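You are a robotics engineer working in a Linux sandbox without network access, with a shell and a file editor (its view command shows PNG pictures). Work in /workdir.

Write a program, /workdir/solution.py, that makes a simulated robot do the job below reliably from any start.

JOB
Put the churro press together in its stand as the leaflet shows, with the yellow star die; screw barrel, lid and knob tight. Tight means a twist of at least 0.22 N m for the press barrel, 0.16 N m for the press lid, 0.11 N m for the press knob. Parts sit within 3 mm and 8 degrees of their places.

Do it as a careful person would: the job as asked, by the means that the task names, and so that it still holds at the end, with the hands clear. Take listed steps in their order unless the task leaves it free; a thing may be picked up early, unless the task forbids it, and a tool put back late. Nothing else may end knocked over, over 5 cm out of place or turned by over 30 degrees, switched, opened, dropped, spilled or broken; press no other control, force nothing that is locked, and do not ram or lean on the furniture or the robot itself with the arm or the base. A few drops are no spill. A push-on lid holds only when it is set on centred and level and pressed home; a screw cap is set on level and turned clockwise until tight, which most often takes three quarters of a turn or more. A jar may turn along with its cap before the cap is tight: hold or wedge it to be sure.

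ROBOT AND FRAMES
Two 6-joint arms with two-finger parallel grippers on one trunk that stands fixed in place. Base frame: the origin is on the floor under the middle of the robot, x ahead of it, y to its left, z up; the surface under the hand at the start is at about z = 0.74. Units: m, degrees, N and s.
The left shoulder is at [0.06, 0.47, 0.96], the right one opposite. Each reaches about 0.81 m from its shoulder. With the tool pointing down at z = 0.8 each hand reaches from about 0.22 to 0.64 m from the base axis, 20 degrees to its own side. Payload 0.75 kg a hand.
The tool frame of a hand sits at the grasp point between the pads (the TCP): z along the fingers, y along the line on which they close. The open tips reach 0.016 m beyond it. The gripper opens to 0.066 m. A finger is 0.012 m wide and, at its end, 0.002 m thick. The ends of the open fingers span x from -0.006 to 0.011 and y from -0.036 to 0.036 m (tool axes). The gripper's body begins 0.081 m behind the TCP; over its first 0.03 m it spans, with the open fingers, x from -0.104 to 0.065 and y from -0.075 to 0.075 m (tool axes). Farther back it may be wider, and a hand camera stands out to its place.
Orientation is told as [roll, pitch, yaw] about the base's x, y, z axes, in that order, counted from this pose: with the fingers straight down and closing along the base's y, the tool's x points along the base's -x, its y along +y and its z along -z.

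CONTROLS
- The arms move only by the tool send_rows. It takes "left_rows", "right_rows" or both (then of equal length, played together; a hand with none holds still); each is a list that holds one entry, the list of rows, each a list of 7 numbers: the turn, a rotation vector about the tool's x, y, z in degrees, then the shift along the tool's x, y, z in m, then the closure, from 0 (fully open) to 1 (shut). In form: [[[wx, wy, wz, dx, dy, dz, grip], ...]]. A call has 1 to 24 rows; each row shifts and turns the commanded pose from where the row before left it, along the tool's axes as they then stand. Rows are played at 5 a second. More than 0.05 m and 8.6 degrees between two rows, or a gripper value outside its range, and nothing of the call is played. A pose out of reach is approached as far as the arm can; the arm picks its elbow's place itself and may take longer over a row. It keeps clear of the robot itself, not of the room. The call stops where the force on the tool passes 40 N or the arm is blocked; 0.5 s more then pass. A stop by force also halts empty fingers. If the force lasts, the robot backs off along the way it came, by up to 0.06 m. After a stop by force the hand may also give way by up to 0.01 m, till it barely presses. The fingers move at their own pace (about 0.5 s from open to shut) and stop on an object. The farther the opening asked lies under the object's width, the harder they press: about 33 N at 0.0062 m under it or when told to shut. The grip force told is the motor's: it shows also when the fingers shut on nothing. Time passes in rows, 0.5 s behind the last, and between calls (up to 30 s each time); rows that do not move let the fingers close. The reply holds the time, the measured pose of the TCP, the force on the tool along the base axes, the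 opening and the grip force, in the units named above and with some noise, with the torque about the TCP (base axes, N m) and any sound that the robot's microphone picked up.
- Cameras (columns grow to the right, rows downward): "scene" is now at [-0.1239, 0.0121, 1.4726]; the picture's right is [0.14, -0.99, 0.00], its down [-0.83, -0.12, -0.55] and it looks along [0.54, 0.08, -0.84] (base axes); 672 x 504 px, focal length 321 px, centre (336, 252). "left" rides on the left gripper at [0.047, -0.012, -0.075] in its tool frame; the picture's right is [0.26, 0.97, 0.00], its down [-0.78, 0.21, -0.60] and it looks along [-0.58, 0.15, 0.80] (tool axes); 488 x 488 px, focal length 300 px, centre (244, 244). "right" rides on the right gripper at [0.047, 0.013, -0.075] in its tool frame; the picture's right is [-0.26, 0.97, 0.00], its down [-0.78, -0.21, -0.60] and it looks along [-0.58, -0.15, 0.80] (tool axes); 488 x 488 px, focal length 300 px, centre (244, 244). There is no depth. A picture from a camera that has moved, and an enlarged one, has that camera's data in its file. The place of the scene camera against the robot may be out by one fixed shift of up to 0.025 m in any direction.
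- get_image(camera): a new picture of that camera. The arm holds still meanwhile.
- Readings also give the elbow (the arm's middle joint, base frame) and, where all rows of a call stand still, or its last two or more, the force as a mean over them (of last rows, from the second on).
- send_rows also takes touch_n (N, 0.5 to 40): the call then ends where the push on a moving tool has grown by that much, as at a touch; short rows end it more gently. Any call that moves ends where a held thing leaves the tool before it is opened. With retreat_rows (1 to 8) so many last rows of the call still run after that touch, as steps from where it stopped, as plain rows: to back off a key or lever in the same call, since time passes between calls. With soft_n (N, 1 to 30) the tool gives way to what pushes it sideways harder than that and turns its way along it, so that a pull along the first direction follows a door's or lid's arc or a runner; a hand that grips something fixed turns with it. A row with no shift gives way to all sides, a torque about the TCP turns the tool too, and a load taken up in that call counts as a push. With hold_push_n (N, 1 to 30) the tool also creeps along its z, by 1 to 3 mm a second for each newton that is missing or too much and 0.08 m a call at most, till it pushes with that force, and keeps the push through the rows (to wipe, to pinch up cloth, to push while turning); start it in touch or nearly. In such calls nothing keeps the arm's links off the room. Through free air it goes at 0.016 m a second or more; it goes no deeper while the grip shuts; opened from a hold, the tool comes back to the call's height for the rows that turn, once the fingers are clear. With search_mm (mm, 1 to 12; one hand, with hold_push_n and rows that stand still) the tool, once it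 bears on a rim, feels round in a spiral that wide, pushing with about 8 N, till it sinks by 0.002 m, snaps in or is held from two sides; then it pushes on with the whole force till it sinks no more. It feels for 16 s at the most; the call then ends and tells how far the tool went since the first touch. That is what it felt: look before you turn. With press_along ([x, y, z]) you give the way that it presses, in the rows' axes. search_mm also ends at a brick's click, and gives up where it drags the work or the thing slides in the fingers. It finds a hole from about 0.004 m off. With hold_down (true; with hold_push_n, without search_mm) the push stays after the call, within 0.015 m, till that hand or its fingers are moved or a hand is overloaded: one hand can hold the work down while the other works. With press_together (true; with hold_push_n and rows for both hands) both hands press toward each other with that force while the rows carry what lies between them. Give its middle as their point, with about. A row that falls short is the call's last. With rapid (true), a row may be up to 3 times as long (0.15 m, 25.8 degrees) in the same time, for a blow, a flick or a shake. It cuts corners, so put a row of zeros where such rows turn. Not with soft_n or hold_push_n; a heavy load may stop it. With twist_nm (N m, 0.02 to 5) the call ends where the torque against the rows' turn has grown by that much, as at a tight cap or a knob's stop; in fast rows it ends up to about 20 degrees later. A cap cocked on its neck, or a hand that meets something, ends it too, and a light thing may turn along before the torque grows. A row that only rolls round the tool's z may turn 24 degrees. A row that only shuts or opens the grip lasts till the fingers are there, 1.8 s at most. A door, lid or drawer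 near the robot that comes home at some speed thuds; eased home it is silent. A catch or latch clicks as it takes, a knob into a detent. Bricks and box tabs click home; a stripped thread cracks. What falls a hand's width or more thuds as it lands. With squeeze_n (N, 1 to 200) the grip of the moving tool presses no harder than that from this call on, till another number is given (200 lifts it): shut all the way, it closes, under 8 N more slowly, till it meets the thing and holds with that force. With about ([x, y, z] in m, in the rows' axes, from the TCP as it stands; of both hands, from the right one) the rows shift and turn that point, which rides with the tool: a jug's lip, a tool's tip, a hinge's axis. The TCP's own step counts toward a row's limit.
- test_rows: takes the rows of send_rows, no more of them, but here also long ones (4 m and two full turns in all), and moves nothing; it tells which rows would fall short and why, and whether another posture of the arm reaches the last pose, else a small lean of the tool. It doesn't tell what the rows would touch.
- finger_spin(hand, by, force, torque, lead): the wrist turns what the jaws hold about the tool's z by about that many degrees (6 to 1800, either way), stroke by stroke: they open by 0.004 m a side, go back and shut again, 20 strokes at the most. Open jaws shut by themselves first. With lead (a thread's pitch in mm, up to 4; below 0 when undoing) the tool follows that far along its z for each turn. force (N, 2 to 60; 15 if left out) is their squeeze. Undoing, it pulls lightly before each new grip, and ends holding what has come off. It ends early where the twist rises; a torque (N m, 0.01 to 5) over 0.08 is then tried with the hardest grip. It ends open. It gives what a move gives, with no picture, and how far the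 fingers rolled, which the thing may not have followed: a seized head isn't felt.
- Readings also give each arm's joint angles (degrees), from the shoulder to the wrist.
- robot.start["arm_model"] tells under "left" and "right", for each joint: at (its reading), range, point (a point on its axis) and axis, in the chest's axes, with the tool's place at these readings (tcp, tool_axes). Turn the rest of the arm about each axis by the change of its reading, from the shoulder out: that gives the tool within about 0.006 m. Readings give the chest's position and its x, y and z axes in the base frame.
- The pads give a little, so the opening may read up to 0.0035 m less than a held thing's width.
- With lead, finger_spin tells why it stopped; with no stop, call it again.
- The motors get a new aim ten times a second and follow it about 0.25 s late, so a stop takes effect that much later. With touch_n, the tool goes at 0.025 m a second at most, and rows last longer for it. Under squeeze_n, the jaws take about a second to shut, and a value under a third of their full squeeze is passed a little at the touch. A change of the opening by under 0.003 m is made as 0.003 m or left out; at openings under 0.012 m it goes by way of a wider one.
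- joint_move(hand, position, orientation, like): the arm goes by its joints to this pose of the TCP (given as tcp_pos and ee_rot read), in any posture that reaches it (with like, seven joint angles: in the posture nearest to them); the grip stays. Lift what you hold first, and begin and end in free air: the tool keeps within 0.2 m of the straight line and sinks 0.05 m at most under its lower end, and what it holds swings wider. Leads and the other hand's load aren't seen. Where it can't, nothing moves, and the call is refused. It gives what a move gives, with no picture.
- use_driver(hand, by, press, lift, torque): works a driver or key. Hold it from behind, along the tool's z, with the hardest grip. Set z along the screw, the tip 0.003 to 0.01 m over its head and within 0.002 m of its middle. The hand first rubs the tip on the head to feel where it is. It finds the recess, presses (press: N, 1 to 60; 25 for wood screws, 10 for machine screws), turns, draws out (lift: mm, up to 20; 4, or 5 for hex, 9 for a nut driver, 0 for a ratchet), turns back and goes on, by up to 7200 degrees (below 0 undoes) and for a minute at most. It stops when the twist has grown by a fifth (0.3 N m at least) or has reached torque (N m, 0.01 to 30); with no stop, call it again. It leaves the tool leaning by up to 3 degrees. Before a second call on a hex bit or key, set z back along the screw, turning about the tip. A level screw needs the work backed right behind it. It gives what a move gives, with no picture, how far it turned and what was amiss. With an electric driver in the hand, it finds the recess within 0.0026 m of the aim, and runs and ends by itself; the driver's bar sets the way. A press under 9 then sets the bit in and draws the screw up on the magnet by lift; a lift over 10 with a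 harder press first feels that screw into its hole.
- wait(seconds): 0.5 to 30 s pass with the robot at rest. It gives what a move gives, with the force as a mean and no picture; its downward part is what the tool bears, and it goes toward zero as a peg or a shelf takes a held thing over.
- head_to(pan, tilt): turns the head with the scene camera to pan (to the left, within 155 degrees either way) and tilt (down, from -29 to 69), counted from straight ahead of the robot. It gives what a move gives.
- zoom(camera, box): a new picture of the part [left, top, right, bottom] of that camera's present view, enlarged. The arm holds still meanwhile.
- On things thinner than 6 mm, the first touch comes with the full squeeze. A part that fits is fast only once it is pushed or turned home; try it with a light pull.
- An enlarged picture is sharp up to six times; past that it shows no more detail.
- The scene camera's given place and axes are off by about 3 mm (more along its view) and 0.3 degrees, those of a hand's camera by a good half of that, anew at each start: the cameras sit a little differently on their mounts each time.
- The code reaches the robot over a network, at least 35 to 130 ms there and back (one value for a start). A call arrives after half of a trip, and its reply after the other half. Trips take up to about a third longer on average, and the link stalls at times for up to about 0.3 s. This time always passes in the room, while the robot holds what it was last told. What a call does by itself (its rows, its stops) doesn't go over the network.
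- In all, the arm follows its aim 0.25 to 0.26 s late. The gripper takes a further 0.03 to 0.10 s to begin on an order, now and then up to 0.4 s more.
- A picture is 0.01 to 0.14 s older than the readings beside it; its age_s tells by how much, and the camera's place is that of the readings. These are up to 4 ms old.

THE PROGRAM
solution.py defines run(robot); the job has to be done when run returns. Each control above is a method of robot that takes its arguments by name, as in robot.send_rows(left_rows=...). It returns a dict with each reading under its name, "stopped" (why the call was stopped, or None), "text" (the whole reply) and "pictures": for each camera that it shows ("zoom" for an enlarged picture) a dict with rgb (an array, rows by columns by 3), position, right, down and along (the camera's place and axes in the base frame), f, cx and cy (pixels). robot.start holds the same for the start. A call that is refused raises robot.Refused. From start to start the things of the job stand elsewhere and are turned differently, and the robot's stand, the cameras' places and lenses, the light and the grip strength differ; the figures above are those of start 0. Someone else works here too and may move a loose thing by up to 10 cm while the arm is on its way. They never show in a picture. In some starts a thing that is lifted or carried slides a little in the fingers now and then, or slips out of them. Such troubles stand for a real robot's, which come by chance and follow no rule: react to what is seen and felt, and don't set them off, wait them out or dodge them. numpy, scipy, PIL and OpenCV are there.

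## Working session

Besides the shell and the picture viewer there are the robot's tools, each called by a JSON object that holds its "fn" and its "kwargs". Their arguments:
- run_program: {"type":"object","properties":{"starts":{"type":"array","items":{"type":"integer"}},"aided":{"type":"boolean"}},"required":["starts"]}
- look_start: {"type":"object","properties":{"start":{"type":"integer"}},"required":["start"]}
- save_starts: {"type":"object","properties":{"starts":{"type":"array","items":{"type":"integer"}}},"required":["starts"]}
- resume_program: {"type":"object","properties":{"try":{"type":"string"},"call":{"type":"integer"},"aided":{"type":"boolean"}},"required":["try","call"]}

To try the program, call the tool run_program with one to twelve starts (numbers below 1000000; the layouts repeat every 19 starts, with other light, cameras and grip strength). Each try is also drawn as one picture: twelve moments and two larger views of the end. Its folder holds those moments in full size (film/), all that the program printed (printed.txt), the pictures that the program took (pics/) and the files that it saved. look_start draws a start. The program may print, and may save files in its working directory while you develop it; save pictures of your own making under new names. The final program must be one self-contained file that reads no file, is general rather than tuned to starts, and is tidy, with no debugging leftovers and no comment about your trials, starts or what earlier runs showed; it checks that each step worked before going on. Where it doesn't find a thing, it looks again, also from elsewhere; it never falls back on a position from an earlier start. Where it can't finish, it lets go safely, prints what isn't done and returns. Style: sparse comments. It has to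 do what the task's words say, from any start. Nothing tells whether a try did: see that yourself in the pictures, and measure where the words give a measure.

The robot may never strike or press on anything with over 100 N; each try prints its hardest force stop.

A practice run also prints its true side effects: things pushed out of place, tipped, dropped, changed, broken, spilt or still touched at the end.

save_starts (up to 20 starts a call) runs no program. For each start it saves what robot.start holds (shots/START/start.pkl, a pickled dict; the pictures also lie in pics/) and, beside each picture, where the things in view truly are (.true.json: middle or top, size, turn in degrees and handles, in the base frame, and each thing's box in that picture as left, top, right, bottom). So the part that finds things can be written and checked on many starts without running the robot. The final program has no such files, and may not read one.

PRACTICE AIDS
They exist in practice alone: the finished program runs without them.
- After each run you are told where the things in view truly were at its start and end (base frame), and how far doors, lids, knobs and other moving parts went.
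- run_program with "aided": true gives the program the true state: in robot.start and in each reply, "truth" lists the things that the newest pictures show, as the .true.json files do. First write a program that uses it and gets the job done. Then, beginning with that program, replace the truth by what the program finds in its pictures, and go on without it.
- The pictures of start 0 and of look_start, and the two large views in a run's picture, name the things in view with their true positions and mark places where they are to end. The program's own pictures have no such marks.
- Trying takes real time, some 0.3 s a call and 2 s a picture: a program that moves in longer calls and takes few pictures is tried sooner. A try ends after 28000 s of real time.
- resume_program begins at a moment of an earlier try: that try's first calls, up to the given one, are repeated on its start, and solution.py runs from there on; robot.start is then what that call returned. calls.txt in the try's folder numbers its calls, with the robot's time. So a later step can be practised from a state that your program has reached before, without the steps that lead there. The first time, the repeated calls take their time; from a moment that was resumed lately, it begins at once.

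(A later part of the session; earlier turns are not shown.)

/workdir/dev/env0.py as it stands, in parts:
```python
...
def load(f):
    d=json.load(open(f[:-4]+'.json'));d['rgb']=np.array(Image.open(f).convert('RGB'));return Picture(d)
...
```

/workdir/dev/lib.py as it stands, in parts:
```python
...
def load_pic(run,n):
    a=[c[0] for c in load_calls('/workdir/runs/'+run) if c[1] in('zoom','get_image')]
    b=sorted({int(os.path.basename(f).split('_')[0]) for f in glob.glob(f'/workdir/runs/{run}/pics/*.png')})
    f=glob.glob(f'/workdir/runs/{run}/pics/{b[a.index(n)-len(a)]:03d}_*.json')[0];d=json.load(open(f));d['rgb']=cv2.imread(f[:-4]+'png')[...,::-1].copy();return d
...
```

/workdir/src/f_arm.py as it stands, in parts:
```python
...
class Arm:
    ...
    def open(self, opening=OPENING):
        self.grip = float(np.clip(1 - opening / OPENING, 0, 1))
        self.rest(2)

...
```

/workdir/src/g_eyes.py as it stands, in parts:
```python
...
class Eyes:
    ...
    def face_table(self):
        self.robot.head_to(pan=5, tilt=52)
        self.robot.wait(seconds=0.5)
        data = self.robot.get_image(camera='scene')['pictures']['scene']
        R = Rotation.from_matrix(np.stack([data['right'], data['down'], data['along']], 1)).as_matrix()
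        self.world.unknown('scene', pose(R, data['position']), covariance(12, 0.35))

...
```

```bash
cd /workdir && export OPENBLAS_NUM_THREADS=1 && cat > dev/w9.py <<'E'
import cv2,numpy as np,glob,sys,json
tiles=[];ends=[]
for d in sorted(glob.glob(f'/workdir/runs/{sys.argv[1]}_start*')):
    fs=sorted(glob.glob(d+'/pics/*.png'));J=[json.load(open(f[:-3]+'json')) for f in fs]
    first=[i for i,j in enumerate(J) if abs(j['cx']-1008)<3 and abs(j['cy']-528)<3]
    def blue(f):
        im=cv2.imread(f);H,W=im.shape[:2];im=im[H//2-70:H//2+70,W//2-70:W//2+70].astype(int)
        return (im[...,0]>im[...,2]+8).sum()
    best=max([fs[i-1] for i in first],key=blue)
    last=next(f for f in fs[::-1] if cv2.imread(f).shape[1]==672)
    for L,f,r in((tiles,best,110),(ends,last,250)):
        im=cv2.imread(f);H,W=im.shape[:2];r=min(r,H//2);im=cv2.resize(im[H//2-r:H//2+r,W//2-r:W//2+r],(300,300))
        cv2.putText(im,d.split('start')[1]+' '+f.split('/')[-1][:3],(4,18),0,.6,(255,255,0),2);L.append(im)
T=tiles+ends
cv2.imwrite('/tmp/chk.png',np.vstack([np.hstack(T[i:i+6]) for i in range(0,len(T),6)]))
E
for d in runs/049_*; do echo -n "$(ls $d/pics | wc -l) "; done; python3 dev/w9.py 049 && echo ok
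```

```text
466 404 388 470 466 534 444 494 416 402 424 450 ok
```

View /tmp/chk.png

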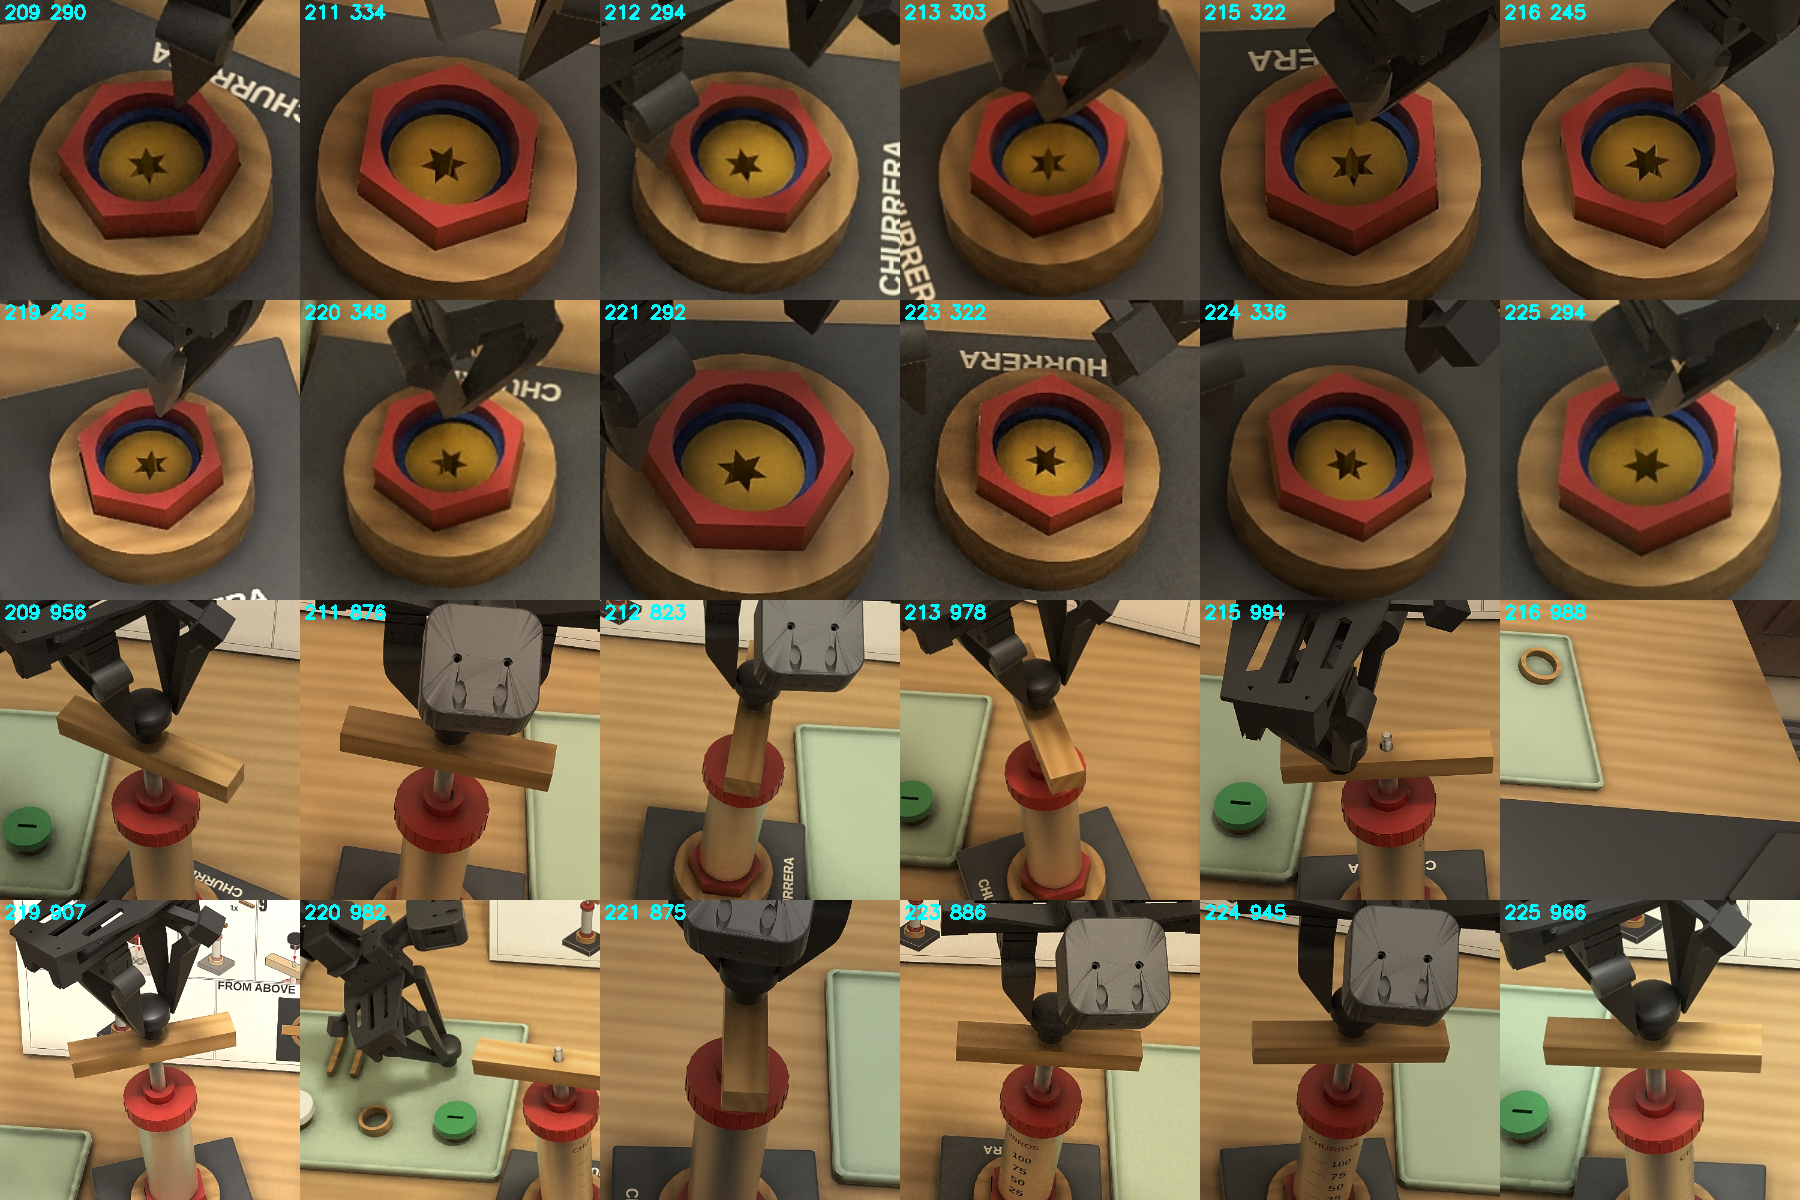

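```bash
cd /workdir && export OPENBLAS_NUM_THREADS=1 && sed -n '62,100p' runs/049_start220/calls.txt | awk '{printf "%s:%s ",$1,substr($4,1,4)}'; echo; python3 - <<'E'
import cv2,numpy as np,glob,json
def pics(s):
    fs=sorted(glob.glob(f'runs/049_start{s}/pics/*.png'),key=lambda f:int(f.split('/')[-1].split('_')[0]))
    calls=[int(l.split()[0]) for l in open(f'runs/049_start{s}/calls.txt') if l.split()[3] in('zoom','get_image')]
    return list(zip(calls,fs[-len(calls):]))
def tile(s,n,f):
    im=cv2.resize(cv2.imread(f),(270,225),interpolation=cv2.INTER_AREA);cv2.putText(im,f'{s} call {n}',(4,18),0,.6,(255,255,0),2);return im
hand=lambda f:cv2.imread(f).shape[1]==488
T=[tile(s,*[p for p in pics(s) if not hand(p[1])][-1]) for s in(215,216,220)]
T+=[tile(220,*[p for p in pics(220) if p[0]<90][-1]),tile(209,*[p for p in pics(209) if p[0]<1097][-1]),tile(221,*[p for p in pics(221) if p[0]<1029][-1])]
T+=[tile(213,*p) for p in pics(213) if hand(p[1]) and 55<p[0]<135][:3]
H=[p for p in pics(216) if hand(p[1])]
print([n for n,_ in H])
T+=[tile(216,*p) for p in H if 225<p[0]<380 or 850<p[0]<1030]
T+=[0*T[0]]*(-len(T)%6)
cv2.imwrite('/tmp/chk2.png',np.vstack([np.hstack(T[i:i+6]) for i in range(0,len(T),6)]))
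E
```

```text
62:send 63:zoom 64:zoom 65:zoom 66:zoom 67:zoom 68:zoom 69:send 70:send 71:zoom 72:send 73:send 74:send 75:send 76:send 77:send 78:send 79:send 80:send 81:send 82:send 83:send 84:send 85:send 86:send 87:send 88:send 89:send 90:join 91:send 92:send 93:send 94:send 95:send 96:send 97:zoom 98:zoom 99:zoom 100:zoom 
[15, 18, 20, 23, 25, 27, 29, 31, 33, 35, 38, 41, 44, 46, 49, 51, 53, 56, 58, 61, 78, 90, 93, 95, 119, 130, 141, 144, 146, 148, 172, 183, 192, 195, 197, 199, 214, 225, 237, 253, 276, 293, 295, 296, 324, 346, 369, 403, 414, 433, 484, 495, 511, 515, 540, 554, 558, 560, 562, 607, 632, 655, 678, 718, 729, 743, 746, 747, 749, 768, 769, 771, 797, 802, 813, 824, 829, 840, 864, 877, 878, 891, 905, 908, 936, 949, 953, 978, 990, 994, 996, 998, 1020, 1037, 1061, 1087, 1109, 1130, 1153, 1192, 1226, 1238, 1257, 1259, 1279]
```

View /tmp/chk2.png

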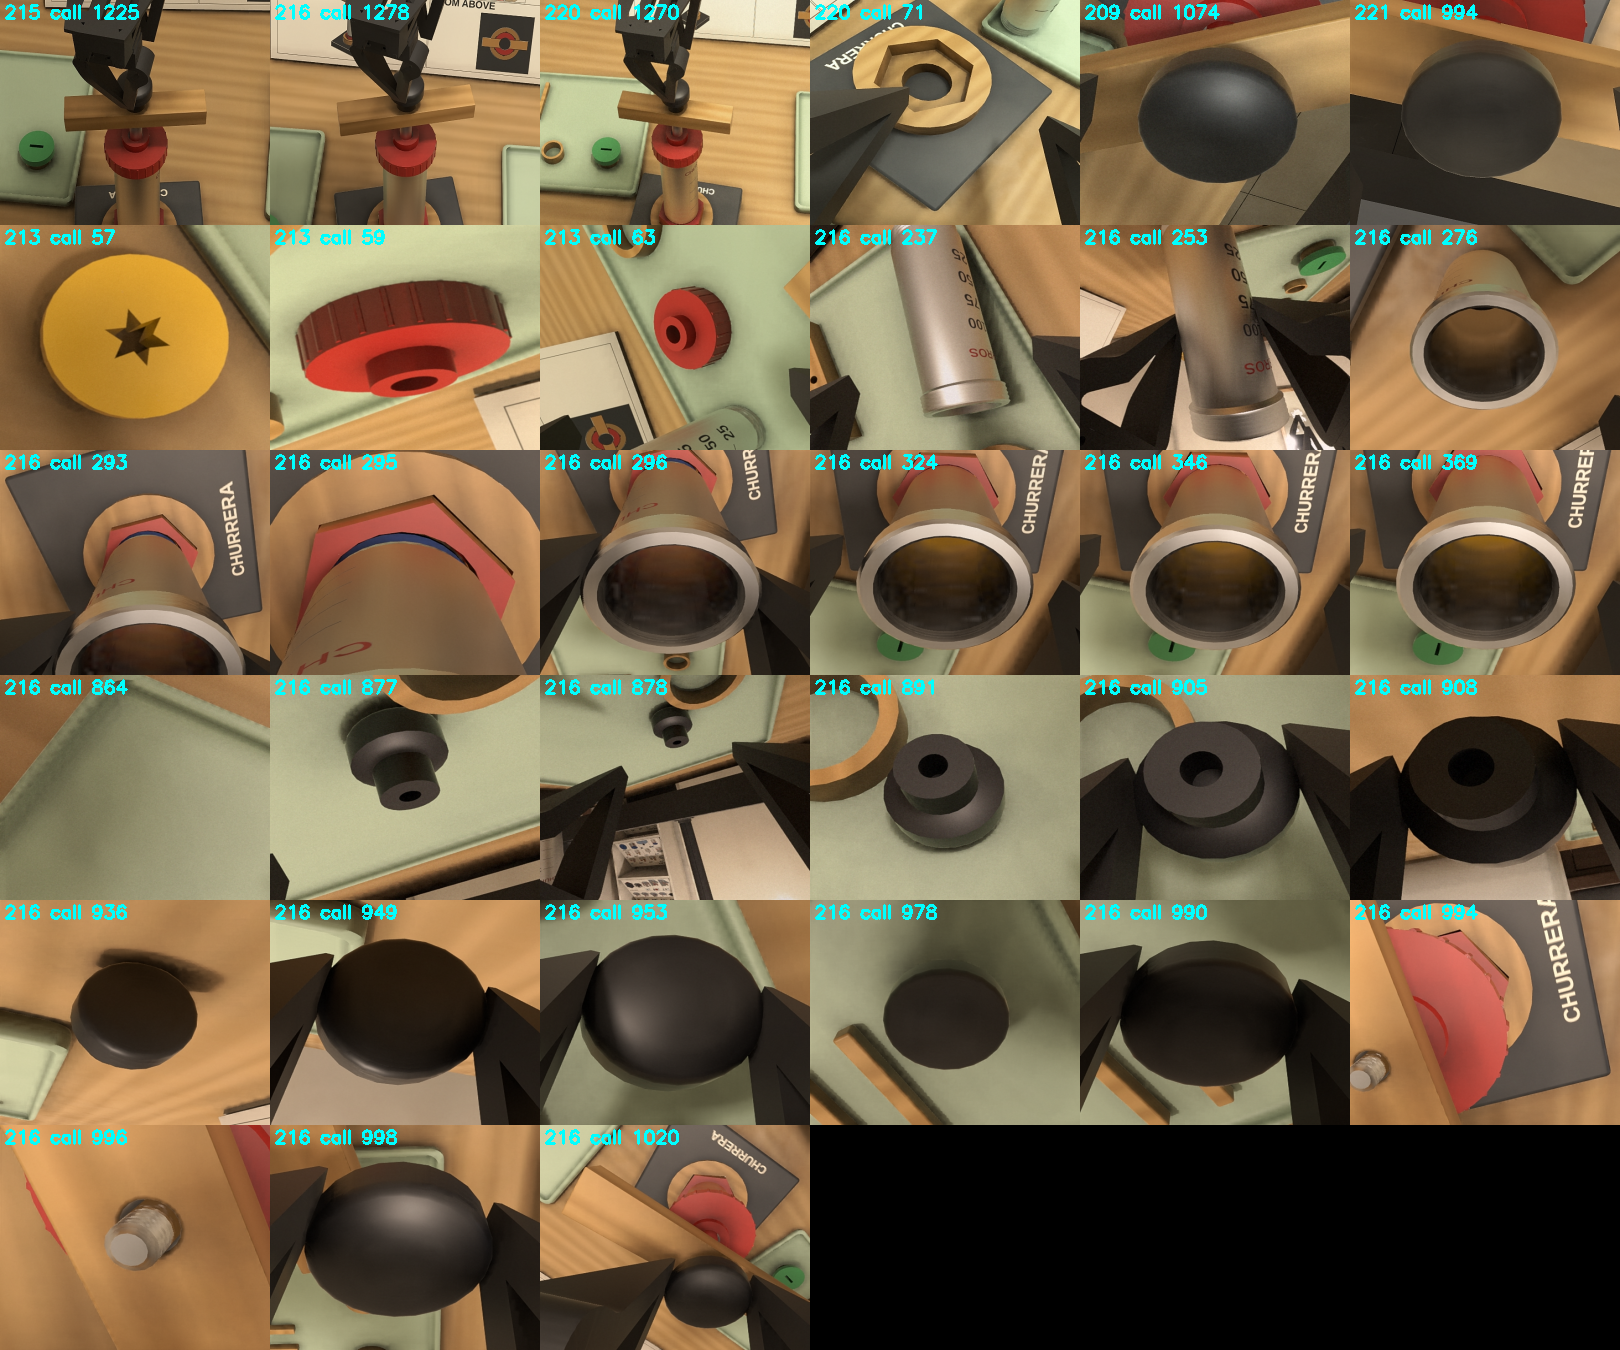

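```bash
cd /workdir && python3 - <<'E'
import cv2,numpy as np,glob,json
s=216
fs=sorted(glob.glob(f'runs/049_start{s}/pics/*.png'),key=lambda f:int(f.split('/')[-1].split('_')[0]))
L=[l.split() for l in open(f'runs/049_start{s}/calls.txt')]
calls=[int(l[0]) for l in L if l[3] in('zoom','get_image')]
print(' '.join(l[0]+l[3][0] for l in L if 795<int(l[0])<866))
T=[]
for n,f in zip(calls,fs[-len(calls):]):
    if 797<n<872:
        im=cv2.resize(cv2.imread(f),(240,190),interpolation=cv2.INTER_AREA);cv2.putText(im,f'{n}',(4,18),0,.6,(255,255,0),2);T.append(im)
T+=[0*T[0]]*(-len(T)%7)
cv2.imwrite('/tmp/chk3.png',np.vstack([np.hstack(T[i:i+7]) for i in range(0,len(T),7)]))
E
cmp solution.py runs/049_start216/solution.py && echo "solution.py is the tried version"
```

```text
796s 797z 798s 799s 800s 801s 802z 803z 804s 805z 806z 807z 808z 809z 810z 811s 812s 813z 814s 815s 816s 817s 818s 819s 820s 821s 822s 823s 824z 825s 826s 827s 828z 829z 830s 831s 832s 833s 834s 835s 836s 837s 838s 839z 840z 841s 842s 843s 844s 845s 846s 847s 848s 849s 850s 851s 852s 853s 854s 855s 856z 857z 858z 859z 860z 861z 862s 863s 864z 865s
solution.py is the tried version
```

View /tmp/chk3.png

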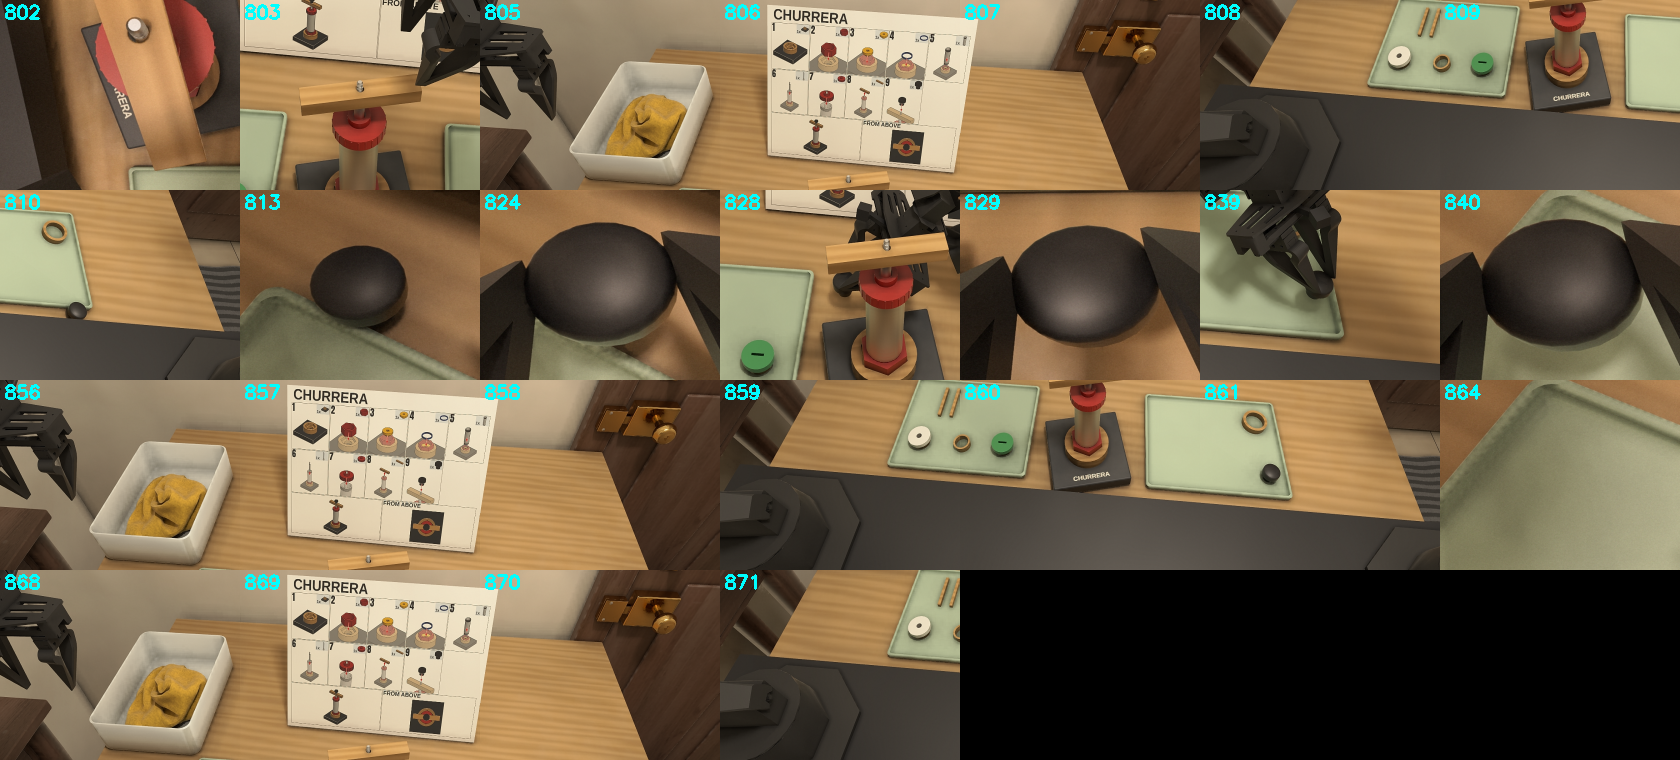

